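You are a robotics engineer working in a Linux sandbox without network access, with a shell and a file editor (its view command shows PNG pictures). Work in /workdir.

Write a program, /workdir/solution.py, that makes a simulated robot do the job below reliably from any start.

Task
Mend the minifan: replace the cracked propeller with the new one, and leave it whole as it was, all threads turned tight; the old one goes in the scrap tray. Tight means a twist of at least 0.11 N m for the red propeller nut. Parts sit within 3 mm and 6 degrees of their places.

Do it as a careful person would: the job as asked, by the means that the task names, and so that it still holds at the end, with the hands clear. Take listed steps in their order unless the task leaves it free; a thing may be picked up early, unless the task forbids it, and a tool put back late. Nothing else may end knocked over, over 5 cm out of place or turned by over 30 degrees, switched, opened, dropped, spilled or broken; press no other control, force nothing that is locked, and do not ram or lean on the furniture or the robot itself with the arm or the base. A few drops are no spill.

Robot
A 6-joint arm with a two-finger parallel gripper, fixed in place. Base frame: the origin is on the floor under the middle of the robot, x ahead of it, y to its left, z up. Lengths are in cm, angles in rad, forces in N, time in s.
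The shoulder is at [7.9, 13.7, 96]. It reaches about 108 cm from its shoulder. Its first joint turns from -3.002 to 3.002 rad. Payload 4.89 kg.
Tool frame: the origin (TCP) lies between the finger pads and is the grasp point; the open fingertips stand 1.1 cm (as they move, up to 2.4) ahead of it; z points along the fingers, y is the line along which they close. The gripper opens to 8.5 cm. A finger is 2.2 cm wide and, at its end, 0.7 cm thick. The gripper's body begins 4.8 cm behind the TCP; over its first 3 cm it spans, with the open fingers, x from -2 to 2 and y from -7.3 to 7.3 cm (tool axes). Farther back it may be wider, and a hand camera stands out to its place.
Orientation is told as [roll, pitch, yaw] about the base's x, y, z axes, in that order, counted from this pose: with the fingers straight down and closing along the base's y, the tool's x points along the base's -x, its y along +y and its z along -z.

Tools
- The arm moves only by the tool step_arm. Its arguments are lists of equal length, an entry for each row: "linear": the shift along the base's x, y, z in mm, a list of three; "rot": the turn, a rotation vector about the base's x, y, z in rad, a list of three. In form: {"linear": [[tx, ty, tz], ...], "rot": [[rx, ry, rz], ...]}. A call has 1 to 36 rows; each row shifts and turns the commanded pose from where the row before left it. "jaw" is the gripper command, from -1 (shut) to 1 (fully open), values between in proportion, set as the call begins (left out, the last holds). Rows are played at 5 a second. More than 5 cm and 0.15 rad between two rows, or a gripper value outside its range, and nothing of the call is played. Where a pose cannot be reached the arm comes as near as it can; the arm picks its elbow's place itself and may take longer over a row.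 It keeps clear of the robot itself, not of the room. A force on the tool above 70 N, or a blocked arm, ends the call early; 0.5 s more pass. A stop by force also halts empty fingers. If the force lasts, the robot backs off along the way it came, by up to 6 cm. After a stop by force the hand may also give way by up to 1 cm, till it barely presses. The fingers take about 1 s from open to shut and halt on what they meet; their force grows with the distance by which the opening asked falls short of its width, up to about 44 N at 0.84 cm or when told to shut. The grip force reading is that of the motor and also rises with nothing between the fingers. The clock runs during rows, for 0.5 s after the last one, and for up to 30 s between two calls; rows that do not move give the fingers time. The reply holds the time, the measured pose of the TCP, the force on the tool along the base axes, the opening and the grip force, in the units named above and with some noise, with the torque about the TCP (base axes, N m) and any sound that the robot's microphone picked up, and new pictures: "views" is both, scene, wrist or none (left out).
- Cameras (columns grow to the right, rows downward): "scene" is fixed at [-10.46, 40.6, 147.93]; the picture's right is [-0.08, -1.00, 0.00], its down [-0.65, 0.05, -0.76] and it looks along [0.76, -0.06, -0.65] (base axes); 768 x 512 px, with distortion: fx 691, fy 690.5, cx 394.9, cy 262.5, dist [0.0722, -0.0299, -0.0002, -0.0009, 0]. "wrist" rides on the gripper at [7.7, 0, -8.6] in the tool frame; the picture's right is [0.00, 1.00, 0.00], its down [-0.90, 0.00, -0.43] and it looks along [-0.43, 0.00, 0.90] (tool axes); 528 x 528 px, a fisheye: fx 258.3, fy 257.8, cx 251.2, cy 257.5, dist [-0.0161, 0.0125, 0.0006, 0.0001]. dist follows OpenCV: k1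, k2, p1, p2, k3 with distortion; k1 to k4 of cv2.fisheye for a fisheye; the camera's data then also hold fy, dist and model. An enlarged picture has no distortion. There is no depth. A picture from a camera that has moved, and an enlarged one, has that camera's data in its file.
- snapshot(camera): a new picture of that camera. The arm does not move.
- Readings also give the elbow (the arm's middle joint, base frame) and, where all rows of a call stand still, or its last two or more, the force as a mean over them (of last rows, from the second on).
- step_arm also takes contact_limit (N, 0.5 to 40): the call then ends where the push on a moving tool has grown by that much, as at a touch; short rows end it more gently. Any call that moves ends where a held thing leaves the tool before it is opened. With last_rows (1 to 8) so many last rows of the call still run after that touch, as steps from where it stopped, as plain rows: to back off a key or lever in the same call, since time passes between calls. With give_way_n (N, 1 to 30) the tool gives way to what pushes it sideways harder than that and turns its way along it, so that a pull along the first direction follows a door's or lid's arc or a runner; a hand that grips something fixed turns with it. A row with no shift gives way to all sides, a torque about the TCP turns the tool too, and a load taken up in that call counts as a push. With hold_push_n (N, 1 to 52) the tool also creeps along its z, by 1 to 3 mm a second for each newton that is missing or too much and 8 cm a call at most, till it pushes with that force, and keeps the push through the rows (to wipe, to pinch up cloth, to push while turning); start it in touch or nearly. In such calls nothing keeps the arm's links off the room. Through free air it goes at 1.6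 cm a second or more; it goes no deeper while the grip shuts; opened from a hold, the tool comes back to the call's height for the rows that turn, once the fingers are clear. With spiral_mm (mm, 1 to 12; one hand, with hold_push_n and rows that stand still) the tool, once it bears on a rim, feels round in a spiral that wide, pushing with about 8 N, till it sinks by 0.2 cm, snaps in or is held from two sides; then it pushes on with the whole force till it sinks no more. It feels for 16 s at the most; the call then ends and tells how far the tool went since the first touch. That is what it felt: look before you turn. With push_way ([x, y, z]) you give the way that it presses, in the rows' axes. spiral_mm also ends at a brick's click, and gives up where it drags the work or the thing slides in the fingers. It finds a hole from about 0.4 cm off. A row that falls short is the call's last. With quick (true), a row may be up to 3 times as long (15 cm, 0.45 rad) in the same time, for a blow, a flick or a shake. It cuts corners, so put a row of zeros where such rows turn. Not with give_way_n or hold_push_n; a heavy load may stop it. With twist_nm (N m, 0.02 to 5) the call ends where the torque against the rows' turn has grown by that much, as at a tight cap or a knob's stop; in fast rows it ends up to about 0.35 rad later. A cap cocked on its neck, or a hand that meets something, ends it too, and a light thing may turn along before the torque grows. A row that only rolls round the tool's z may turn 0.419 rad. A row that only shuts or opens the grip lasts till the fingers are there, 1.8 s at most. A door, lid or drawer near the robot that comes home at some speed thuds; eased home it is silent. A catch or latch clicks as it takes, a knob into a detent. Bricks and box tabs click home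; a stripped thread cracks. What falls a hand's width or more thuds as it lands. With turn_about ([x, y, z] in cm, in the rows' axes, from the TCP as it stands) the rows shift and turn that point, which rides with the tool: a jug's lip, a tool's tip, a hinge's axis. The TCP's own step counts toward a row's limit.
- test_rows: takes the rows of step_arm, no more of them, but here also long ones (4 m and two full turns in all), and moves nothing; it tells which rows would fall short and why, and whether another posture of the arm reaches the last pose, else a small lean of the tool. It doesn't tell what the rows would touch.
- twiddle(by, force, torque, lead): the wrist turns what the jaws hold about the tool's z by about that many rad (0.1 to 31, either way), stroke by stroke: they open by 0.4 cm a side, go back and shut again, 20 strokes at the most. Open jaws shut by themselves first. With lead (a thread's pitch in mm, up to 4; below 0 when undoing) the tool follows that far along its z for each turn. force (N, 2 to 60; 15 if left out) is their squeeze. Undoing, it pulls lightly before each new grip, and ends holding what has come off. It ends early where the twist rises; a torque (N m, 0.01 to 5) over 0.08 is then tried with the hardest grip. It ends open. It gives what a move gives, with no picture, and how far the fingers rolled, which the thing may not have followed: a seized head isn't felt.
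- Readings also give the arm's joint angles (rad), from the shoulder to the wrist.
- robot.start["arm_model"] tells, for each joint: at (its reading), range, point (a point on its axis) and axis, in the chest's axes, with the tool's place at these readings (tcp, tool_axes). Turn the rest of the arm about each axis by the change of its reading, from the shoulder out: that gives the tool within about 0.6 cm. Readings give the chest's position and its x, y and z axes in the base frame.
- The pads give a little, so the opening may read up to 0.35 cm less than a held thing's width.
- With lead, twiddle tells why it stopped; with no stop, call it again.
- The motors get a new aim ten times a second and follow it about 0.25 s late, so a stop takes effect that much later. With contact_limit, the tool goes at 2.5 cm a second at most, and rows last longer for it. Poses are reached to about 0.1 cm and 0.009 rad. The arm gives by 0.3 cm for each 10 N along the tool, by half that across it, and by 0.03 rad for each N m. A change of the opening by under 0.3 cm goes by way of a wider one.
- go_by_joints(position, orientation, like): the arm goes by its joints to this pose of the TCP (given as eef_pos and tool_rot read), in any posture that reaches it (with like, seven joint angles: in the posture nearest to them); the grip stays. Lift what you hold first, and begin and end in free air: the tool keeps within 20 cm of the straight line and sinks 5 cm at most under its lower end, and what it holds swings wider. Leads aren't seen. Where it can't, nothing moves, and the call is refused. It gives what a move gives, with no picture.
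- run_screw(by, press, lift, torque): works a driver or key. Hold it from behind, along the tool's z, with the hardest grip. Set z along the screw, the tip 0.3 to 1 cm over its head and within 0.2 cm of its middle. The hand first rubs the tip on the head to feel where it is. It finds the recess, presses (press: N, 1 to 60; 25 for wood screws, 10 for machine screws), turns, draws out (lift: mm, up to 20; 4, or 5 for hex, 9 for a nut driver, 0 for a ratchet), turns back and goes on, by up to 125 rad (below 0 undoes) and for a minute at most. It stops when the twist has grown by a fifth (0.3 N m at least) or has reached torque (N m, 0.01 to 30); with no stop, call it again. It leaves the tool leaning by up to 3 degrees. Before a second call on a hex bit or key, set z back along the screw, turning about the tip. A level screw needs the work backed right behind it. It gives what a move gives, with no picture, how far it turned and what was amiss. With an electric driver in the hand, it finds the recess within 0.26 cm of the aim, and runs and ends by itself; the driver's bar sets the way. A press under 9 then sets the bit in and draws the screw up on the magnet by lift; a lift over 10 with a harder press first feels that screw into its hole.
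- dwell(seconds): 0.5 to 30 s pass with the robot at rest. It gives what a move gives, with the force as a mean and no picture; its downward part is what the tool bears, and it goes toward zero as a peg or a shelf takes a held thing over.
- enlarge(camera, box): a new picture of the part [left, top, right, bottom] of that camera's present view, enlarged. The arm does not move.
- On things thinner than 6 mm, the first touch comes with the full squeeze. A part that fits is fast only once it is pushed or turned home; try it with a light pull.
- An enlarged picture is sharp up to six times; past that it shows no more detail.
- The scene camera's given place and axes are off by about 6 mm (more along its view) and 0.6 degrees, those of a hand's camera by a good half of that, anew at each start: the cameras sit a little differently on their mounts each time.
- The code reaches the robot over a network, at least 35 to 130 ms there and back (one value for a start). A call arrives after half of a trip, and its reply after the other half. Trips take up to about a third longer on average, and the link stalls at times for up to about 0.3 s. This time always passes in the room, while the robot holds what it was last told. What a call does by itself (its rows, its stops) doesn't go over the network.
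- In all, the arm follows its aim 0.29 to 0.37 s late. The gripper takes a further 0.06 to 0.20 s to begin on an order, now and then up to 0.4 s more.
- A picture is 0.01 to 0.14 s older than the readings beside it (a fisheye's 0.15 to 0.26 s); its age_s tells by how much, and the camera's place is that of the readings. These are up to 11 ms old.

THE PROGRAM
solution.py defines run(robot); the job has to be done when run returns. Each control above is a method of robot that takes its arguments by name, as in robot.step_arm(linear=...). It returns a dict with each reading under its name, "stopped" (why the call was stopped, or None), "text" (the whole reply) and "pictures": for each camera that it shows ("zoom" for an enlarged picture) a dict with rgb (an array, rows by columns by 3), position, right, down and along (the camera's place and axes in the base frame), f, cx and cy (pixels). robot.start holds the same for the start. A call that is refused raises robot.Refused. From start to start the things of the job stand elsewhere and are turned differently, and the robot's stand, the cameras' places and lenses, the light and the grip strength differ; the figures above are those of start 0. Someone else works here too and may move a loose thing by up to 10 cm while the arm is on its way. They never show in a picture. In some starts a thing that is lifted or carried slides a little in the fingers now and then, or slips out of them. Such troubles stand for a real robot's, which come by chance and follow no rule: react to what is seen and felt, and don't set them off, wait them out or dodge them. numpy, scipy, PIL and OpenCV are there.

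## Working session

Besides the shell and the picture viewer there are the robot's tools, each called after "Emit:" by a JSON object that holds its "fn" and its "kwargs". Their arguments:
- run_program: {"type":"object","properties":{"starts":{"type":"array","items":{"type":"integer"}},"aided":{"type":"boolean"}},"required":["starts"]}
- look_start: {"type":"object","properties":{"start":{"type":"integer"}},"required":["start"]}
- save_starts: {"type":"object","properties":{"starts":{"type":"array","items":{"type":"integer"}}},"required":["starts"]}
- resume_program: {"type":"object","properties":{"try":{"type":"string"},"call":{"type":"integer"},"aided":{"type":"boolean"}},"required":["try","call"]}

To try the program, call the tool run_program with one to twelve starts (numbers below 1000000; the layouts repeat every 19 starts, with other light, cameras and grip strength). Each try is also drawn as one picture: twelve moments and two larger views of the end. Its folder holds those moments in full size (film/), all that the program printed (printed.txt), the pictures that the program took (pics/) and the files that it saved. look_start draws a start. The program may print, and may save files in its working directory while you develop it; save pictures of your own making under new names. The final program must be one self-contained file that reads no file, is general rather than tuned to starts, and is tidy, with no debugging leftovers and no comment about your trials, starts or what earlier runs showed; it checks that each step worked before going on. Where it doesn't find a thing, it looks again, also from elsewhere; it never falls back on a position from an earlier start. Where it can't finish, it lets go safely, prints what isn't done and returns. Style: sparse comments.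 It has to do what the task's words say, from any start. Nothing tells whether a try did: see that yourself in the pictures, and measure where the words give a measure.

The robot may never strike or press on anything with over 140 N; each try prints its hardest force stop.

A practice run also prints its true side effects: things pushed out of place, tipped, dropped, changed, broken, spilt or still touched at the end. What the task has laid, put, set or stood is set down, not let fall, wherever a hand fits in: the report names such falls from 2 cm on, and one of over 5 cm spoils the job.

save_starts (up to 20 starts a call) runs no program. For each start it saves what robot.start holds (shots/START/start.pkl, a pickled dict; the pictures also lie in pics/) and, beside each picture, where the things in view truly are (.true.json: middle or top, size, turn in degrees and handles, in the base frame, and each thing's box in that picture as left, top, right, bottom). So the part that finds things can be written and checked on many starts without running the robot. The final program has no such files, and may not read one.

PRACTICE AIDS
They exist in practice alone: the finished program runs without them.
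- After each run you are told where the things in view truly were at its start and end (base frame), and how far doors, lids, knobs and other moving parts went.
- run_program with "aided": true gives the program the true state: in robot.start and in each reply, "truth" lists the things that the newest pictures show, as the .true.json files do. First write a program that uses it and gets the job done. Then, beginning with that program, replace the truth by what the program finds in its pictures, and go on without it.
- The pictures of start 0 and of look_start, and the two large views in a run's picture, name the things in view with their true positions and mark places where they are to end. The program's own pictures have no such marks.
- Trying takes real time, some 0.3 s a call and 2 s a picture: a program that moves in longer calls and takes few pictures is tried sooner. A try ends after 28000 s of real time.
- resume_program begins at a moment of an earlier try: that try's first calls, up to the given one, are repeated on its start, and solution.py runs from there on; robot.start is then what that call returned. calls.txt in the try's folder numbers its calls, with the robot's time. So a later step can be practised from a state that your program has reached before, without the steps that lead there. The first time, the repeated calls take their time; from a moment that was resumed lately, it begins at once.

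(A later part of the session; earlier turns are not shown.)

```bash
cd /workdir; sed -n '/STATE.*mount_new/,/STATE.*start_nut/p' runs/012_start4/printed.txt | grep -v spotted | grep -v PIC | cut -c1-330 | sed -n '1,200p' | awk 'NR>5 && NR<8 || NR>19'
```

```text
 210.5 travel<grasp n6 j [71.08,39.25,80.02] y0.37 e[0.06,0.1,0.17] F[0.8,-0.1,0.8] T0.00 w5.06  
    fit confirm<grasp new propeller [71.15,38.11,75.33] moved [0.14,-1.05,-0.0] tilt 0.0 q 0.05 ERR [5.74,-6.25,0.03] truetilt 0
 233.3 grasp<fetch n1  [65.43,44.49,79.05] y-0.34 e[-0.02,0.12,-0.03] F[-1.6,-0.5,0.4] T0.01 w5.03  
 235.1 grasp<fetch n5 c [65.44,44.4,76.88] y-0.34 e[-0.01,0.03,0.0] F[-0.3,-0.2,0.1] T-0.03 w5.03  
 236.5 grasp<fetch n1 j [65.45,44.4,76.89] y-0.34 e[-0.0,0.03,0.01] F[0.8,0.4,-0.2] T-0.03 w3.38  
    fit load_as_seen<grasp new propeller [65.41,44.42,75.33] moved [-0.05,0.01,-0.03] tilt 0.3 q 0.46 ERR [-0.0,0.06,0.03] truetilt 0
 238.4 fetch<bring_to_fan n5  [65.45,44.48,91.47] y-0.34 e[-0.0,0.1,0.14] F[0.7,0.1,-0.6] T0.02 w3.38  
 241.0 travel<bring_to_fan n9  [62.3,43.27,91.33] y0.46 e[-0.11,0.09,-0.0] F[-0.6,0.7,-0.8] T-0.01 w3.38  
    fit confirm_fan<bring_to_fan fan [54.95,53.52,84.03] moved [0.16,0.18,0.0] tilt 0.0 q 0.76 ERR [-0.05,0.02,0.03] truetilt 0
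 243.2 travel<bring_to_fan n6  [54.78,53.46,91.4] y-0.23 e[-0.0,0.12,0.07] F[-0.6,-0.1,-0.3] T0.02 w3.38  
 244.7 travel<bring_to_fan n4  [54.66,53.36,89.33] y-0.23 e[-0.12,0.02,0.17] F[-0.4,-0.5,-0.5] T0.00 w3.38  
    fit load_as_seen<check_slide new propeller [54.84,53.33,87.57] moved [0.16,-0.04,-0.23] tilt 1.9 q 0.77 ERR [-0.04,0.06,-1.83] truetilt 12
    SLIDE new propeller [0.22,0.0,-1.74] tilt 1.3 was [0.01,0.0,-1.53] true [0.23,-0.04,0.07] 12
 246.5 travel<bring_to_fan n4  [54.52,53.36,89.43] y-0.24 e[-0.09,-0.01,0.06] F[0.3,-0.2,-1.6] T-0.02 w3.38  
 248.6 lower<mount_new n18 c [54.46,53.41,87.95] y-0.24 e[-0.15,0.04,3.88] F[1.3,0.3,0.9] T0.02 w3.38 row 8: the force on the tool  
 253.7 feel_for_shaft<mount_new n3 hs [54.7,53.56,86.94] y-0.23 e[0.09,0.19,-1.01] F[0.3,-0.1,0.9] T0.02 w3.38 row 3: it sank and bears again, or is held from two sides; the commanded pose is now the measured one 
 255.0 lower<mount_new n10 c [54.73,53.53,86.85] y-0.23 e[0.03,-0.03,2.78] F[2.0,0.8,-0.4] T0.02 w3.38 row 4: the force on the tool  
Trying again: the new propeller does not slide onto the shaft.
 256.2 fetch<bring_to_fan n2  [54.72,53.53,91.29] y-0.23 e[0.02,-0.03,-0.04] F[0.6,-0.1,0.1] T0.06 w3.38  
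 259.1 travel<bring_to_fan n11  [47.22,63.46,91.3] y0.81 e[0.04,-0.04,-0.03] F[0.3,0.3,-0.2] T-0.07 w3.38  
    fit confirm_fan<bring_to_fan fan [54.89,53.43,84.03] moved [0.1,0.09,0.0] tilt 0.0 q 0.80 ERR [-0.11,-0.07,0.03] truetilt 0
 261.9 travel<bring_to_fan n9  [54.56,53.31,91.41] y-0.22 e[-0.05,-0.06,0.08] F[-0.4,1.0,0.2] T-0.01 w3.38  
 263.5 travel<bring_to_fan n4  [54.57,53.35,89.45] y-0.23 e[-0.04,-0.02,0.08] F[-1.2,0.7,0.0] T-0.02 w3.38  
    fit load_as_seen<check_slide new propeller [54.74,53.32,87.66] moved [-0.02,0.0,-0.05] tilt 1.3 q 0.77 ERR [0.06,0.05,-1.54] truetilt 9
    SLIDE new propeller [0.25,0.01,-1.76] tilt 2.1 was [0.01,0.0,-1.53] true [0.13,-0.06,-0.25] 9
 265.2 travel<bring_to_fan n4  [54.57,53.35,89.45] y-0.23 e[-0.04,-0.02,0.05] F[0.1,-0.2,0.4] T-0.02 w3.38  
 267.6 lower<mount_new n18 c [54.71,53.48,87.75] y-0.23 e[0.1,0.11,3.65] F[2.6,1.0,-0.3] T0.01 w3.38 row 9: the force on the tool  
 271.0 feel_for_shaft<mount_new n3 hs [54.81,53.49,86.83] y-0.23 e[0.21,0.12,-0.92] F[1.3,0.2,0.3] T0.00 w3.38 row 3: it sank and bears again, or is held from two sides; the commanded pose is now the measured one 
 272.3 lower<mount_new n10 c [54.87,53.49,86.7] y-0.23 e[0.06,0.0,2.6] F[1.4,1.1,-1.4] T0.01 w3.38 row 3: the force on the tool  
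Trying again: the new propeller does not slide onto the shaft.
 273.5 fetch<bring_to_fan n2  [54.94,53.33,91.53] y-0.23 e[0.13,-0.16,0.2] F[-0.2,-0.1,0.3] T-0.02 w3.38  
 276.4 travel<bring_to_fan n11  [47.17,63.65,91.4] y0.82 e[-0.01,0.15,0.07] F[0.6,0.1,-0.3] T-0.01 w3.38  
    fit confirm_fan<bring_to_fan fan [54.88,53.47,84.03] moved [0.08,0.13,0.0] tilt 0.0 q 0.79 ERR [-0.12,-0.03,0.03] truetilt 0
 279.2 travel<bring_to_fan n9  [54.56,53.48,91.42] y-0.23 e[-0.05,0.11,0.09] F[0.1,0.1,-0.9] T-0.04 w3.38  
 280.8 travel<bring_to_fan n4  [54.58,53.36,89.53] y-0.23 e[-0.03,-0.01,0.13] F[-0.9,0.2,-0.8] T0.03 w3.38  
    fit load_as_seen<check_slide new propeller [54.65,53.35,87.77] moved [-0.12,0.03,0.0] tilt 1.1 q 0.82 ERR [0.07,-0.02,-1.33] truetilt 8
    SLIDE new propeller [0.18,0.01,-1.73] tilt 2.6 was [0.01,0.0,-1.53] true [0.01,0.01,-0.43] 8
 282.5 travel<bring_to_fan n4  [54.68,53.37,89.39] y-0.23 e[-0.02,0.02,0.02] F[-0.1,-0.1,-0.2] T0.03 w3.38  
 284.8 lower<mount_new n18 c [54.73,53.41,87.87] y-0.23 e[0.03,0.06,3.8] F[0.1,0.1,-0.1] T0.00 w3.38 row 9: the force on the tool  
 293.8 feel_for_shaft<mount_new n3 hs [54.98,53.48,86.19] y-0.23 e[0.29,0.13,-1.68] F[-0.5,-0.4,0.6] T-0.05 w3.38 row 3: it sank and bears again, or is held from two sides; the commanded pose is now the measured one 
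 296.2 lower<mount_new n8 c [55.02,53.48,84.72] y-0.23 e[0.04,0.0,0.65] F[0.2,-0.8,1.6] T0.01 w3.38 row 8: the force on the tool  
 297.6 release<mount_new n1 j [55.02,53.48,84.72] y-0.23 e[0.04,0.0,-0.0] F[-0.2,-0.2,0.2] T0.00 w4.96  
 299.2 release<mount_new n4  [55.09,53.54,87.78] y-0.23 e[-0.07,0.08,0.06] F[-0.5,-0.5,0.0] T0.02 w4.96  
 300.9 travel<inspect n5  [54.79,53.4,91.37] y-0.05 e[-0.01,0.06,0.04] F[0.5,0.6,0.3] T-0.04 w4.96  
 304.7 travel<inspect n14  [54.86,53.35,91.38] y1.34 e[0.06,0.01,0.05] F[-0.1,0.2,-0.3] T-0.02 w4.96  
    fit inspect<confirm_seated new propeller [55.02,53.47,83.14] moved [0.23,0.13,0.01] tilt 0.0 q 0.93 ERR [0.04,0.1,0.04] truetilt 0
    fit inspect<confirm_seated new propeller [55.02,53.46,83.13] moved [0.0,-0.01,-0.01] tilt 0.3 q 0.93 ERR [0.05,0.09,0.03] truetilt 0
    fit confirm_fan<confirm_seated fan [54.96,53.41,84.03] moved [0.17,0.07,0.0] tilt 0.0 q 0.91 ERR [0.06,0.01,0.03] truetilt 0
STATE 181 start_nut
```

```bash
cd /workdir/dev2 && ls -la && cat build.sh && cat p1_vision.py
```

```text
total 208
drwxr-xr-x 2 agent agent  4096 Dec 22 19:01 .
drwxr-xr-x 8 agent agent  4096 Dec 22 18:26 ..
-rw-r--r-- 1 agent agent   608 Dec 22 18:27 blade.npy
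-rw-r--r-- 1 agent agent   368 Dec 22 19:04 build.sh
-rw-r--r-- 1 agent agent 47148 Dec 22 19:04 core.py
-rw-r--r-- 1 agent agent   176 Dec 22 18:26 mount1.npy
-rw-r--r-- 1 agent agent   176 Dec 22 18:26 mount2.npy
-rw-r--r-- 1 agent agent  1474 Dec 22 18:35 old.py
-rw-r--r-- 1 agent agent 17652 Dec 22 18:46 p1_vision.py
-rw-r--r-- 1 agent agent  5564 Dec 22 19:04 p2_arm.py
-rw-r--r-- 1 agent agent 23932 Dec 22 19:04 p3_job.py
-rw-r--r-- 1 agent agent  5655 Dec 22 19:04 p4_dev.py
-rw-r--r-- 1 agent agent   541 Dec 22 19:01 pv.py
-rw-r--r-- 1 agent agent   777 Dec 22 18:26 t1.py
-rw-r--r-- 1 agent agent   527 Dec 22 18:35 t10.py
-rw-r--r-- 1 agent agent  3219 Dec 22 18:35 t11.py
-rw-r--r-- 1 agent agent  1773 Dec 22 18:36 t12.py
-rw-r--r-- 1 agent agent   948 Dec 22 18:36 t13.py
-rw-r--r-- 1 agent agent   990 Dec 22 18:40 t14.py
-rw-r--r-- 1 agent agent  1727 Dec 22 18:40 t15.py
-rw-r--r-- 1 agent agent   858 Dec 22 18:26 t2.py
-rw-r--r-- 1 agent agent   982 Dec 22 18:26 t3.py
-rw-r--r-- 1 agent agent  3742 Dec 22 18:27 t4.py
-rw-r--r-- 1 agent agent   619 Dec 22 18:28 t5.py
-rw-r--r-- 1 agent agent  2519 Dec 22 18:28 t6.py
-rw-r--r-- 1 agent agent  1001 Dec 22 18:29 t7.py
-rw-r--r-- 1 agent agent  1133 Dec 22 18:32 t8.py
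-rw-r--r-- 1 agent agent   987 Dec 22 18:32 t9.py
-rw-r--r-- 1 agent agent  5375 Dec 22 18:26 v0.py
# build.sh [final | statefile experiment.py]
cd /workdir/dev2
cat p1_vision.py p2_arm.py p3_job.py > core.py
if [ "$1" = final ]; then cp core.py ../solution.py; else cat core.py p4_dev.py > ../solution.py; fi
if [ -n "$2" ]; then (echo "_STATE = $(cat $1)"; cat $2) >> ../solution.py; fi
python -c "import ast;ast.parse(open('../solution.py').read())"; wc -l core.py
"""Replaces the cracked propeller of a minifan. Lengths are in cm, angles in rad."""
from dataclasses import dataclass

import cv2
import numpy as np
from scipy import ndimage
from scipy.spatial.transform import Rotation

UP = np.array([0.0, 0.0, 1.0])


class Mishap(Exception):
    """A step went wrong and has to be begun again."""


# ---------------------------------------------------------------- geometry

def unit(vectors):
    return vectors / (np.linalg.norm(vectors, axis=-1, keepdims=True) + 1e-12)


def flat(vectors):
    return vectors * [1, 1, 0]


def span(a, b):
    return np.linalg.norm(flat(a - b), axis=-1)


def heading(angle):
    return np.stack([np.cos(angle), np.sin(angle), np.zeros_like(angle)], -1)


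def wrap(angle, period=2 * np.pi):
    return (angle + period / 2) % period - period / 2


def turned(vector):
    return Rotation.from_rotvec(vector).as_matrix()


def lean_of(axis):
    """The rotation vector that tips the vertical onto an axis."""
    about = np.cross(UP, axis)
    return unit(about) * np.arctan2(np.linalg.norm(about), axis[2])


class Pose:
    def __init__(self, place, turn=np.eye(3)):
        self.place, self.turn = np.array(place, float), turn

    @staticmethod
    def of(place, yaw=0.0, lean=np.zeros(3)):
        return Pose(place, turned(lean) @ turned(UP * yaw))

    def __call__(self, points):
        return points @ self.turn.T + self.place

    def __matmul__(self, other):
        return Pose(self(other.place), self.turn @ other.turn)

    def local(self, points):
        return (points - self.place) @ self.turn

    def inverse(self):
        return Pose(-self.place @ self.turn, self.turn.T)

    @property
    def axis(self):
        return self.turn[:, 2]

    @property
    def lean(self):
        return lean_of(self.axis)

    @property
    def tilt(self):
        return np.linalg.norm(self.lean)

    @property
    def yaw(self):
        x, y, _ = turned(-self.lean) @ self.turn[:, 0]
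        return np.arctan2(y, x)


# ---------------------------------------------------------------- the things
# A shape's origin is the middle of its top. An edge point holds its place,
# its tangent and the normals of the two faces that meet there.

def circle(radius, count=48):
    return radius * heading(np.linspace(0, 2 * np.pi, count, endpoint=False))


def lathe(profile, corners, count=72):
    """The edges at some corners of a round part's (radius, height) profile."""
    out, profile = circle(1, count), np.array(profile, float)
    normals = [dr * UP - dz * out for dr, dz in unit(np.diff(profile, axis=0))]
    return np.concatenate([
        np.stack([profile[i, 0] * out + profile[i, 1] * UP, np.cross(UP, out), normals[i - 1], normals[i]], 1)
        for i in corners])


def sheet(outline, shares):
    """The edges of a thin sheet with a clockwise outline."""
    steps = np.diff(outline, axis=0)
    along = unit(steps)
    out = unit(np.cross(UP, along))
    top = np.cross(along, out)
    return np.concatenate([np.stack([outline[:-1] + share * steps, along, out / 1e3 + top, out / 1e3 - top], 1)
                           for share in shares])


@dataclass(eq=False)
class Shape:
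    name: str
    edges: list             # pairs of a colour and edge points
    plan: list              # polygons of the view from above
    depth: float            # of that view under the top
    height: float
    radius: float
    period: float = 0.0     # the turn after which it looks the same; 0 for round things
    width: float = 0.0      # between the fingers
    rise: float = 0.0       # of the grasp point over the top

    @property
    def colour(self):
        return self.edges[0][0]

    @property
    def points(self):
        return np.concatenate([edges[:, 0] for _, edges in self.edges])

    def drawn(self, cell, yaw=0.0):
        half = int((np.abs(np.concatenate(self.plan)).max() * 1.42 + 2) / cell)
        mask = np.zeros((2 * half + 1,) * 2, np.uint8)
        for polygon in self.plan:
            corners = (polygon @ turned(UP * yaw).T)[:, :2] / cell + half
            cv2.fillPoly(mask, [np.int32(corners * 16)], 1, shift=4)
        return mask


BLADE = np.array([
    (-0.48, 1.86, -0.8), (-1.16, 2.65, -0.8), (-2.04, 3.25, -0.83), (-3.13, 3.84, -0.83), (-3.62, 4.3, -0.83),
    (-3.6, 4.62, -0.84), (-3.41, 5.19, -0.92), (-2.87, 5.83, -1.06), (-1.98, 6.33, -1.21), (-0.97, 6.57, -1.36),
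    (0.0, 6.65, -1.51), (1.06, 6.56, -1.65), (2.0, 6.26, -1.78), (2.78, 5.75, -1.9), (3.21, 5.12, -2.01),
    (3.52, 4.05, -2.07), (3.37, 3.38, -2.1), (2.96, 2.81, -2.1), (2.25, 2.21, -2.1), (1.4, 1.55, -2.1)])
BLADES = [BLADE @ turned(UP * k * 2 * np.pi / 3).T for k in range(3)]
BLADE_EDGES = np.concatenate([sheet(blade, (0.25, 0.75)) for blade in BLADES])
TRAY_RIM = np.array([(-8.25, 9.5, 0), (8.25, 9.5, 0), (8.25, -9.5, 0), (-8.25, -9.5, 0), (-8.25, 9.5, 0)])
RING = [(7.77, -2.66), (7.85, -0.55), (8.2, -0.55), (8.47, -1.1), (8.2, -2.66), (7.77, -2.66), (7.85, -0.55)]


def propeller(name, colour):
    return Shape(name, [(colour, BLADE_EDGES)], [*BLADES, circle(1.7)], depth=1.4, height=2.4, radius=6.7,
                 period=2 * np.pi / 3, width=3.4, rise=1.52)


KNOB = Shape('guard knob', [('blue', lathe([(0, 0), (2.1, 0), (2.2, -0.1), (2.2, -1.2)], (1, 2)))],
             [circle(2.2)], depth=0.3, height=1.2, radius=2.2)
GUARD = Shape('guard', [*KNOB.edges, ('pale', lathe([(8.3, -3.4), (8.6, -3.47), (8.3, -3.55)], (1,)))],
              KNOB.plan, depth=0.3, height=4.4, radius=8.5, width=4.4, rise=1.0)
NUT = Shape('nut', [('red', lathe([(0, 0), (1.19, -0.13), (1.26, -0.55), (1.22, -1.9), (0, -1.9)], (1, 2, 3)))],
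            [circle(1.3)], depth=0.8, height=1.9, radius=1.3, width=2.6, rise=0.85)
OLD = propeller('cracked propeller', 'slate')
NEW = propeller('new propeller', 'blue')
TRAY = Shape('scrap tray', [('pale', sheet(TRAY_RIM, np.linspace(0.1, 0.9, 24)))], [TRAY_RIM],
             depth=0.3, height=2.2, radius=12.6, period=np.pi)
FAN = Shape('fan', [('pale', lathe(RING, (2, 3, 5), 120))],
            [np.concatenate([circle(8.3), circle(8.3)[:1], circle(7.3)[:1], circle(7.3)[::-1]])],
            depth=1.3, height=11.1, radius=8.5)


# ---------------------------------------------------------------- pictures

def ramp(values, low, high):
    return np.clip((values - low) / (high - low), 0, 1)


def finger_reach(width):
    """How far the fingertips stand ahead of the grasp point."""
    return 2.4 - 1.3 * (max(width - 1.2, 0) / 7.3) ** 2.3


@dataclass
class Tuning:
    """What is learnt about a camera: its error on the mount, and the blueness of the wood and the knob."""
    mount: np.ndarray
    wood: float = -0.2
    blue: float = 0.5


class View:
    """A picture with its camera and, for the wrist's, the hand and its load."""

    def __init__(self, picture, tuning, hand=None, width=0.0, load=None):
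        self.picture, self.tuning, self.hand, self.width, self.load = picture, tuning, hand, width, load
        self.given = Pose(picture['position'], np.array([picture[k] for k in ('right', 'down', 'along')], float).T)
        r, g, b = cv2.split(cv2.GaussianBlur(picture['rgb'].astype(np.float32), (0, 0), 0.8))
        total = r + g + b + 30
        self.blueness, self.redness, self.straw = (2 * b - r - g) / total, (r - g) / total, (2 * g - r - b) / total
        self.light = np.log(total)

    @property
    def camera(self):
        return self.given @ Pose(self.tuning.mount[:3], turned(self.tuning.mount[3:]))

    def project(self, points):
        lens = self.picture
        x, y, z = np.moveaxis(self.camera.local(points), -1, 0)
        if lens.get('model') == 'fisheye':
            radius = np.hypot(x, y) + 1e-9
            angle = np.arctan2(radius, z)
            scale = np.where(angle < 1.12, angle * np.polyval([*lens['dist'][::-1], 1], angle ** 2), 9) / radius
        else:
            z = np.maximum(z, 1e-3)
            k1, k2 = lens['dist'][:2] if lens.get('model') == 'radial' else (0, 0)
            square = np.minimum((x * x + y * y) / z ** 2, 1)
            scale = (1 + k1 * square + k2 * square ** 2) / z
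        return np.stack([lens['cx'] + lens['f'] * x * scale, lens['cy'] + lens.get('fy', lens['f']) * y * scale], -1)

    def hidden(self, points):
        """Which points lie behind the hand or its load."""
        if self.hand is None:
            return np.zeros(points.shape[:-1], bool)
        eye, ends = self.hand.local(self.camera.place), self.hand.local(points)
        hidden = np.zeros(points.shape[:-1], bool)
        for plane in (-2.0, -1.2, -0.4, 0.4, 1.2):
            share = (plane - eye[0]) / np.maximum(ends[..., :1] - eye[0], plane - eye[0])
            x, y, z = np.moveaxis(eye + share * (ends - eye), -1, 0)
            aside, over = np.abs(y) - self.width / 2, z + finger_reach(self.width)
            pad = (x > -1.25) & (aside > -0.15) & (over > -0.2)
            link = (x > -2.05) & (z > np.clip(1.6 - 1.5 * aside, 1.6, 4.4))
            hidden |= (pad | link) & (aside < 1.1 + 0.5 * over)
        if self.load:
            shape, pose = self.load
            eye, ends = pose.local(self.camera.place), pose.local(points)
            share = (eye[2] + 0.7 * shape.height) / np.maximum(eye[2] - ends[..., 2:], 1e-3)
            hidden |= span(eye + share * (ends - eye), 0) < shape.radius + 0.8
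        return hidden

    def sample(self, image, points):
        """An image's values at a grid of points, NaN where they aren't seen."""
        pixels = np.clip(self.project(points), -9, 9999).astype(np.float32)
        values = cv2.remap(image, pixels, None, cv2.INTER_LINEAR, borderValue=np.nan)
        return np.where(self.hidden(points), np.nan, values)

    def tint(self, colour):
        if colour == 'red':
            return self.redness * 2.5
        return (self.blueness - self.tuning.wood) / (self.tuning.blue - self.tuning.wood)


# Per colour: the least step of tint at an edge, where the tint sets in, and where it gives out.
COLOURS = {'blue': (0.2, (0.55, 0.8), (8, 9)), 'red': (0.2, (0.4, 0.7), (8, 9)),
           'slate': (0.07, (0.24, 0.36), (0.62, 0.8)), 'pale': (0.04, (0.03, 0.14), (0.4, 0.6))}


def likeness(tint, colour):
    _, onset, end = COLOURS[colour]
    return ramp(tint, *onset) - ramp(tint, *end)


def measure(view, colour, edges, pose, reach):
    """Seeks a model's outline in a view: its points, normals, offsets, whether found, and a pixel's size."""
    points = pose(edges[:, 0])
    tangents, first, second = np.moveaxis(edges[:, 1:] @ pose.turn.T, 1, 0)
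    sight = points - view.camera.place
    pixel = np.median(np.linalg.norm(sight, axis=1)) / view.picture['f']
    normals = unit(np.cross(tangents, sight))
    normals *= np.sign(np.sum(normals * (first + second), 1))[:, None]
    step = max(0.6 * pixel, reach / 25)
    count = int(reach / step) + 2
    offsets = step * np.arange(-count - 3, count + 4)
    tint = view.sample(view.tint(colour), points[:, None] + normals[:, None] * offsets[:, None])
    outline = np.sum(first * sight, 1) * np.sum(second * sight, 1) < 0
    seen = outline & np.isfinite(tint[:, count:count + 7]).all(1)
    tint, offsets = tint[seen], offsets[3:-3]
    drop = np.nan_to_num(tint[:, :-6] - tint[:, 6:])
    fitting = np.nan_to_num(likeness(tint[:, :-6], colour)) > (0 if colour != 'pale' else -1)
    peak = np.clip(np.argmax(np.minimum(drop, 6 * COLOURS[colour][0]) * fitting
                             * np.exp(-0.5 * (offsets / (count * step)) ** 2), 1), 1, len(offsets) - 2)
    rows = np.arange(len(peak))
    near = np.clip(peak[:, None] + np.arange(-4, 5), 0, len(offsets) - 1)
    weights = np.maximum(drop[rows[:, None], near] - 0.6 * drop[rows[:, None], near].max(1, keepdims=True), 1e-9)
    found = (drop[rows, peak] > COLOURS[colour][0]) & fitting[rows, peak]
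    return points[seen], normals[seen], np.sum(weights * offsets[near], 1) / weights.sum(1), found, pixel


def robust_step(slopes, offsets, weights, scale, spread, drift):
    """A least-squares step that discounts stray edges; spread and drift describe the prior."""
    prior = 1 / np.asarray(spread) ** 2
    step = np.zeros(len(prior))
    for width in (3, 1, 0.5, 0.35, 0.35, 0.35):
        trust = weights / (1 + ((offsets - slopes @ step) / (scale * width)) ** 2) ** 2
        step = np.linalg.solve(slopes.T @ (slopes * trust[:, None]) + np.diag(prior),
                               slopes.T @ (trust * offsets) - prior * drift)
    return step


def fit(views, shape, pose, spread, reach, frame=np.eye(3)):
    """Fits a shape's pose to views, spread being the leeway along and about the frame's axes.

    Gives the pose and the share of its outline that the views bear out.
    """
    drift = np.zeros(6)
    for reach in np.geomspace(reach, 0.15, 5)[[0, 0, 1, 2, 3, 4, 4]]:
        slopes, offsets, weights, matches = [], [], [], []
        for colour, edges in shape.edges:
            match = []
            for view in views:
                points, normals, offset, found, pixel = measure(view, colour, edges, pose, reach)
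                slopes.append(np.hstack([normals @ frame, np.cross(points - pose.place, normals) @ frame]))
                offsets.append(offset)
                weights.append(found / (0.04 + 2 * pixel) ** 2)
                match.extend(found & (np.abs(offset) < 0.07 + pixel))
            matches.append(np.sum(match) / max(len(match), 0.2 * len(edges)))
        step = robust_step(np.vstack(slopes), np.hstack(offsets), np.hstack(weights), reach, spread, drift)
        drift += step
        pose = Pose(pose.place + frame @ step[:3], turned(frame @ step[3:]) @ pose.turn)
    return pose, np.mean(matches)


def ground(centre, half, cell, height):
    ticks = np.arange(-half, half + cell / 2, cell)
    x, y = np.meshgrid(centre[0] + ticks, centre[1] + ticks)
    return np.stack([x, y, np.full_like(x, height)], -1)


def candidates(views, shape, centre, half, tops, count=3):
    """Upright poses at which a shape's plan best matches the views, trying its top at several heights."""
    cell = max(0.25 if shape.radius < 9 else 0.5, half / 160)
    yaws = np.arange(0, shape.period, 0.15) if shape.period else [0.0]
    kernels = []
    for yaw in yaws:
        inside = shape.drawn(cell, yaw)
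        gap = ndimage.distance_transform_edt(inside == 0) * cell
        around = (gap > 0.3) & (gap < 1.6)
        kernels.append(np.float32(inside / inside.sum() - around / around.sum()))
    peaks = []
    for top in tops:
        grid = ground(centre, half, cell, top - shape.depth)
        maps = np.array([likeness(view.sample(view.tint(shape.colour), grid), shape.colour) for view in views])
        plan = np.float32((np.nansum(maps, 0) + 0.03) / (np.isfinite(maps).sum(0) + 0.1))
        scores = np.array([cv2.filter2D(plan, -1, kernel) for kernel in kernels])
        best = scores.max(0)
        for i, j in np.argwhere((best > 0.25) & (best == ndimage.maximum_filter(best, int(4 / cell)))):
            peaks.append((best[i, j], Pose.of(grid[i, j] + UP * shape.depth, yaws[scores[:, i, j].argmax()])))
    chosen = []
    for _, pose in sorted(peaks, key=lambda peak: -peak[0]):
        if len(chosen) < count and all(np.linalg.norm(pose.place - other.place) > 3.5 for other in chosen):
            chosen.append(pose)
    return chosen


def calibrate(views, knob):
    """Finds the knob's place together with the error of the views' common camera mount."""
    tuning, (colour, edges) = views[0].tuning, KNOB.edges[0]
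    spread = [9, 9, 9, 0.4, 0.4, 0.4, 0.008, 0.008, 0.008]
    for reach in (1.2, 0.9, 0.5, 0.3, 0.2, 0.15, 0.15):
        slopes, offsets, found = [], [], []
        for view in views:
            points, normals, offset, match, _ = measure(view, colour, edges, Pose(knob), reach)
            camera = view.camera
            slopes.append(np.hstack([normals, -normals @ camera.turn,
                                     np.cross(normals, points - camera.place) @ camera.turn]))
            offsets.append(offset)
            found.append(match)
        offsets, found = np.hstack(offsets), np.hstack(found)
        step = robust_step(np.vstack(slopes), offsets, found / 0.04 ** 2, reach, spread, np.r_[0, 0, 0, tuning.mount])
        knob, tuning.mount = knob + step[:3], tuning.mount + step[3:]
    return knob, np.sum(found & (np.abs(offsets) < 0.06)) / max(len(found), 20 * len(views))


def find_board(view, fan):
    """The board under the fan as a pose and half sizes, and the places of whatever else lies on it."""
    grid = ground(fan, 50, 0.5, fan[2] - FAN.height)
    away, straw = span(grid, fan), view.sample(cv2.blur(view.straw, (3, 3)), grid)
    tint, red = view.sample(view.tint('blue'), grid), view.sample(view.redness, grid) > 0.2
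    wood = (tint < 0.12) & ~red
    if np.sum(wood & (away < 30)) < 2000:
        raise Mishap('no wood is seen around the fan')
    low, high = np.percentile(straw[wood & (away < 30)], [25, 75])
    labels, _ = ndimage.label(ndimage.binary_opening(wood & (straw > low + min(0.015, (high - low) / 2)), iterations=2))
    mask = np.isin(labels, 1 + np.flatnonzero(np.bincount(labels[away < 20])[1:] > 60))
    if mask.sum() < 1500:
        raise Mishap('the board under the fan is not seen')
    centre, sizes, degrees = cv2.minAreaRect(np.float32(grid[mask][:, :2]))
    board = Pose.of([*centre, grid[0, 0, 2]], np.radians(degrees + 90 * (sizes[1] > sizes[0])))
    halves = np.sort(sizes)[::-1] / 2
    inside = (np.abs(board.local(grid)[..., :2]) < halves - 1).all(-1)
    clutter = ndimage.binary_opening((tint > 0.33) | red) & inside & (away > 2 * FAN.radius)
    return board, halves, grid[::2, ::2][clutter[::2, ::2]]
```

```bash
cd /workdir/dev2 && cat p2_arm.py && cat p4_dev.py && cat pv.py
```

```text
# ---------------------------------------------------------------- the arm

def hand_balls(opening):
    """Balls that enclose the hand, as places in its frame and radii."""
    side = [(x, opening / 2 + 0.35, 0.55 - finger_reach(opening), 0.55) for x in (-0.6, 0.6)]
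    side = np.array([*side, (0, opening / 2 + 1.2, 1.6, 1.4), (0, 5.3, 5.2, 2.1)])
    return np.vstack([side, side * [1, -1, 1, 1], (0, 0, 9.5, 4.6), (-7.7, 0, 9.5, 3.4)])


class Arm:
    """Moves the hand, whose frame has z up along the fingers and y across them."""

    def __init__(self, robot):
        self.robot, self.reading = robot, robot.start
        self.aim, self.doubt = self.pose, 1.0
        model = robot.start['arm_model']
        points, axes = np.array(model['point']), np.array(model['axis'])
        self.pivot = points[0] + robot.start['chest position']
        self.aside = (points[6] - points[0]) @ axes[1]
        self.length = np.linalg.norm(np.cross(np.diff(points[[1, 3, 4]], axis=0), axes[1]), axis=1).sum()
        self.link = abs((points[6] - points[4]) @ axes[5])
        self.wrist = abs((points[5] - model['tcp']) @ axes[6])

    @property
    def pose(self):
        return Pose(self.reading['eef_pos'], Rotation.from_euler('xyz', self.reading['tool_rot']).as_matrix())

    @property
    def width(self):
        return self.reading['width']

    @property
    def twist(self):
        return self.reading['wrist_torque'][2]

    def bearing(self, places):
        """The yaw at which the last joint is in the middle of its range."""
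        x, y, _ = np.moveaxis(places - self.pivot, -1, 0)
        return np.arctan2(y, x) - np.arcsin(self.aside / np.maximum(np.hypot(x, y), self.aside))

    def slack(self, places, axis=UP):
        """How much farther the arm could stretch."""
        wrists = places + self.wrist * axis
        out = heading(self.bearing(wrists))
        slope = np.arctan2(out @ axis, axis[2])
        return self.length - np.hypot(np.sum((wrists - self.pivot) * out, -1) - self.link * np.cos(slope),
                                      wrists[..., 2] - self.pivot[2] + self.link * np.sin(slope))

    def within_reach(self, pose):
        place = pose.place.copy()
        while self.slack(place, pose.axis) < 0.15 and span(place, self.pivot) > 40:
            place -= 0.1 * unit(flat(place - self.pivot))
        return Pose(place, pose.turn)

    def follow(self, path, **options):
        """Goes through poses, one a row; tells whether it came to the end."""
        for first in range(0, len(path), 36):
            poses = [self.aim, *path[first:first + 36]]
            self.reading = self.robot.step_arm(
                linear=[(10 * (b.place - a.place)).tolist() for a, b in zip(poses, poses[1:])],
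                rot=[Rotation.from_matrix(b.turn @ a.turn.T).as_rotvec().tolist() for a, b in zip(poses, poses[1:])],
                **options)
            self.update_aim(poses[0], poses[-1], 'hold_push_n' in options)
            if self.reading['stopped']:
                return False
        return True

    def update_aim(self, start, end, creeps):
        """Keeps track of the commanded pose, to which the rows are relative; the readings scatter about it."""
        measured, stopped = self.pose, self.reading['stopped'] or ''
        if "row's line" in stopped:
            way = unit(end.place - start.place)
            end, self.doubt = Pose(start.place + way * (way @ (measured.place - start.place)), start.turn), 0.5
        elif stopped or 'out of reach' in self.reading['text']:
            end, self.doubt = measured, 0.5
        elif creeps:
            end, self.doubt = Pose(end.place + end.axis * (end.axis @ (measured.place - end.place)), end.turn), 0.5
        elif np.linalg.norm(self.reading['wrist_force']) < 2:
            gain = self.doubt / (self.doubt + 1)
            turn = Rotation.from_matrix(measured.turn @ end.turn.T).as_rotvec()
            end = Pose(end.place + gain * (measured.place - end.place), turned(gain * turn) @ end.turn)
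            self.doubt = gain + 0.01
        self.aim = end

    def move(self, goal, step=4.5, rest=0, **options):
        start, goal = self.aim, self.within_reach(goal)
        ends = np.array([[*pose.place, self.bearing(pose.place) + wrap(pose.yaw - self.bearing(pose.place)), *pose.lean]
                         for pose in (start, goal)])
        change = ends[1] - ends[0]
        count = int(max(np.linalg.norm(change[:3]) / step, (abs(change[3]) + np.linalg.norm(change[4:])) / 0.14)) + 1
        path = [Pose.of(row[:3], row[3], row[4:]) for row in np.linspace(*ends, count + 1)[1:]]
        return self.follow(path + [goal] * rest, **options)

    def shift(self, vector, step=4.5, **options):
        return self.move(Pose(self.aim.place + vector, self.aim.turn), step, **options)

    def spin(self, angle, step, rise=0.0, about=None, **options):
        """Turns about the hand's own axis or that of another pose, rising meanwhile."""
        about = about or self.aim
        grip = about.inverse() @ self.aim
        shares = np.linspace(0, 1, int(abs(angle) / step) + 2)[1:]
        return self.follow([about @ Pose.of(UP * rise * share, angle * share) @ grip for share in shares], **options)

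    def roll_to(self, angle):
        """Rolls the hand to that angle from the middle of the last joint's range."""
        self.spin(angle + self.reading['joint angles'][6], 0.4)

    def grip(self, opening):
        self.follow([self.aim], jaw=jaw(opening))


def jaw(opening):
    return float(np.clip(opening / 4.25 - 1, -1, 1))


# ================================================================ DEV HOOKS
import pickle as _pk, sys as _sys, traceback as _tb
_S = dict(n=0, T={}, job=None, calls=0)
_N = {'guard': 'small wire guard', 'guard knob': 'small wire guard', 'nut': 'red propeller nut', 'cracked propeller': 'cracked propeller', 'new propeller': 'new propeller', 'fan': 'desk minifan', 'scrap tray': 'scrap tray'}
def _r(x, n=2): return str(np.round(np.asarray(x, float), n).tolist()).replace(' ', '')
def _who(skip=('follow', 'move', 'go', 'shift', 'lift', 'spin', 'grip', 'look', '<genexpr>', '<listcomp>', 'attempt', 'run', '_run')):
    f, out = _sys._getframe(2), []
    while f and len(out) < 2:
        if f.f_code.co_name not in skip and not f.f_code.co_name.startswith('_'): out.append(f.f_code.co_name)
        f = f.f_back
    return '<'.join(out)
def _true(shape):
    t = _S['T'].get(_N[shape.name])
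    if t is None: return None, None
    y = np.radians(t['yaw'] + 45)
    if shape is TRAY: return Pose.of(np.r_[t.get('top', t.get('centre'))[:2], 75.1], np.radians(t['yaw'])), 0
    c = np.r_[t['centre'][:2], t['foot_top_z'][1]]
    if shape.period: c = c - turned(UP * y) @ [-.07, -.37, 0]
    return Pose.of(c, y), t['tilt']
def _err(shape, p):
    t, tilt = _true(shape)
    return '' if t is None else 'ERR %s truetilt %s' % (_r(p.place - t.place), tilt)
_follow, _look, _fit, _cal, _slide, _run = Arm.follow, Job.look, fit, calibrate, Job.check_slide, run
def _f(self, path, **o):
    ok = _follow(self, path, **o); l = self.reading
    x = [s for s in l['text'].split('\n') if s.startswith(('heard', 'out of')) or ('hold_push_n' in o and ':' in s and s.split(':')[0] not in l)]
    print('%6.1f %s n%d %s %s y%.2f e%s F%s T%.2f w%.2f %s %s' % (l['t'], _who(), len(path), ''.join(k[0] for k in o), _r(l['eef_pos']), self.pose.yaw, _r(self.pose.place - path[-1].place), _r(l['wrist_force'], 1), l['wrist_torque'][2], l['width'], (l['stopped'] or '')[11:(300 if 'spiral_mm' in o else 40)], ' '.join(x)[:200 if 'hold_push_n' in o else 50]))
    return ok
class _Robot:
    def __init__(s, r): s.r = r
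    def __getattr__(s, k):
        f = getattr(s.r, k)
        if k in ('start', 'Refused'): return f
        def g(**kw):
            _S['calls'] += 1
            rep = f(**kw)
            if k in ('snapshot', 'enlarge'): _S['T'] = {t['name']: t for t in rep.get('truth', [])}
            return rep
        return g
def _l(self, *a, **k):
    v = _look(self, *a, **k); _S['n'] += 1
    pic = dict(v.picture); pic['rgb'] = cv2.imencode('.png', pic['rgb'])[1]
    _pk.dump(dict(picture=pic, hand=(v.hand.place, v.hand.turn), width=v.width, truth=_S['T'], load=self.load and (self.load.name, self.in_hand.place, self.in_hand.turn), tuning=(self.tuning.mount, self.tuning.wood, self.tuning.blue)), open('%03d_%s.pkl' % (_S['n'], _who().replace('<', '-')), 'wb'))
    print('  PIC', _S['n'], _who())
    return v
def fit(views, shape, pose, spread, *a):
    p, q = _fit(views, shape, pose, spread, *a)
    if q > 0.3 or _who().split('<')[0] not in ('knob_guesses', 'remove_nut'):
        print('    fit', _who(), shape.name, _r(p.place), 'moved', _r(p.place - pose.place), 'tilt %.1f q %.2f' % (np.degrees(p.tilt), q), _err(shape, p))
    return p, q
def calibrate(views, knob):
    k, q = _cal(views, knob); t = views[0].tuning
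    print('    CAL', _r(k), 'q %.2f' % q, _r(t.mount, 3), _r([t.wood, t.blue]), _err(GUARD, Pose(k)))
    return k, q
def _s(self):
    _slide(self); h = self.arm.pose
    print('    SLIDE', self.load.name, _r(self.in_hand.place), 'tilt %.1f' % np.degrees(self.in_hand.tilt), 'was', _r(self.at_grasp[0].place), 'true', _true(self.load)[0] and _r(h.local(_true(self.load)[0].place)), _true(self.load)[1])
Arm.follow, Job.look, Job.check_slide = _f, _l, _s
_SH = {x.name: x for x in (GUARD, NUT, OLD, NEW, TRAY, FAN, KNOB)}
def _enc(x):
    if isinstance(x, Pose): return ('@P', x.place.tolist(), x.turn.tolist())
    if isinstance(x, Shape): return ('@S', x.name)
    if isinstance(x, np.ndarray): return ('@A', x.tolist(), x.shape)
    if isinstance(x, np.generic): return x.item()
    if isinstance(x, dict): return ('@D', [(_enc(k), _enc(v)) for k, v in x.items() if k not in ('rgb', 'pictures', 'truth', 'robot', 'arm', 'tuning', 'first_view')])
    if isinstance(x, (list, tuple, set)): return ('@L' if not isinstance(x, set) else '@E', [_enc(v) for v in x])
    return x
def _dec(x):
    if not isinstance(x, tuple): return x
    return {'@P': lambda: Pose(x[1], np.array(x[2])), '@S': lambda: _SH[x[1]], '@A': lambda: np.array(x[1]).reshape(x[2]), '@D': lambda: {_dec(k): _dec(v) for k, v in x[1]}, '@L': lambda: [_dec(v) for v in x[1]], '@E': lambda: {_dec(v) for v in x[1]}}[x[0]]()
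def _save(job, name):
    open('state_%d_%s.txt' % (_S['calls'], name), 'w').write(repr(_enc([_S['calls'], job.__dict__, job.arm.__dict__, job.tuning.__dict__, job.first_view.picture, job.first_view.hand])))
    print('STATE', _S['calls'], name)
def _restore(robot, text):
    _S['calls'], j, a, t, pic, hand = _dec(text)
    job, arm = Job.__new__(Job), Arm.__new__(Arm); arm.doubt = 0.2
    job.__dict__.update(j); arm.__dict__.update(a); job.robot = arm.robot = robot; job.arm = arm; job.tuning = Tuning(**t)
    job.first_view = View(dict(pic, rgb=np.zeros((528, 528, 3), np.uint8)), job.tuning, hand)
    return job
_attempt = Job.attempt
def _a(self, step, *a):
    _save(self, step.__name__); return _attempt(self, step, *a)
Job.attempt = _a
_STATE = None
def run(robot):
    try:
        if _STATE: _experiment(_restore(_Robot(robot), _STATE))
        else: _run(_Robot(robot))
    except Exception: print(_tb.format_exc()); raise
import sys,pickle,glob,cv2,numpy as np
run,cols,size=sys.argv[1],int(sys.argv[2]),int(sys.argv[3]); ims=[]
for n in sys.argv[4:]:
    f=glob.glob(f'/workdir/runs/{run}/{int(n):03d}_*.pkl')[0]
    i=cv2.resize(cv2.imdecode(pickle.load(open(f,'rb'))['picture']['rgb'],1)[...,::-1],(size,size),interpolation=cv2.INTER_AREA)
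    cv2.putText(i,f.split('/')[-1][:-4],(3,14),0,.45,(0,255,255)); ims.append(i)
while len(ims)%cols: ims.append(ims[0]*0)
cv2.imwrite('/tmp/m1.png',np.vstack([np.hstack(ims[k:k+cols]) for k in range(0,len(ims),cols)]))
```

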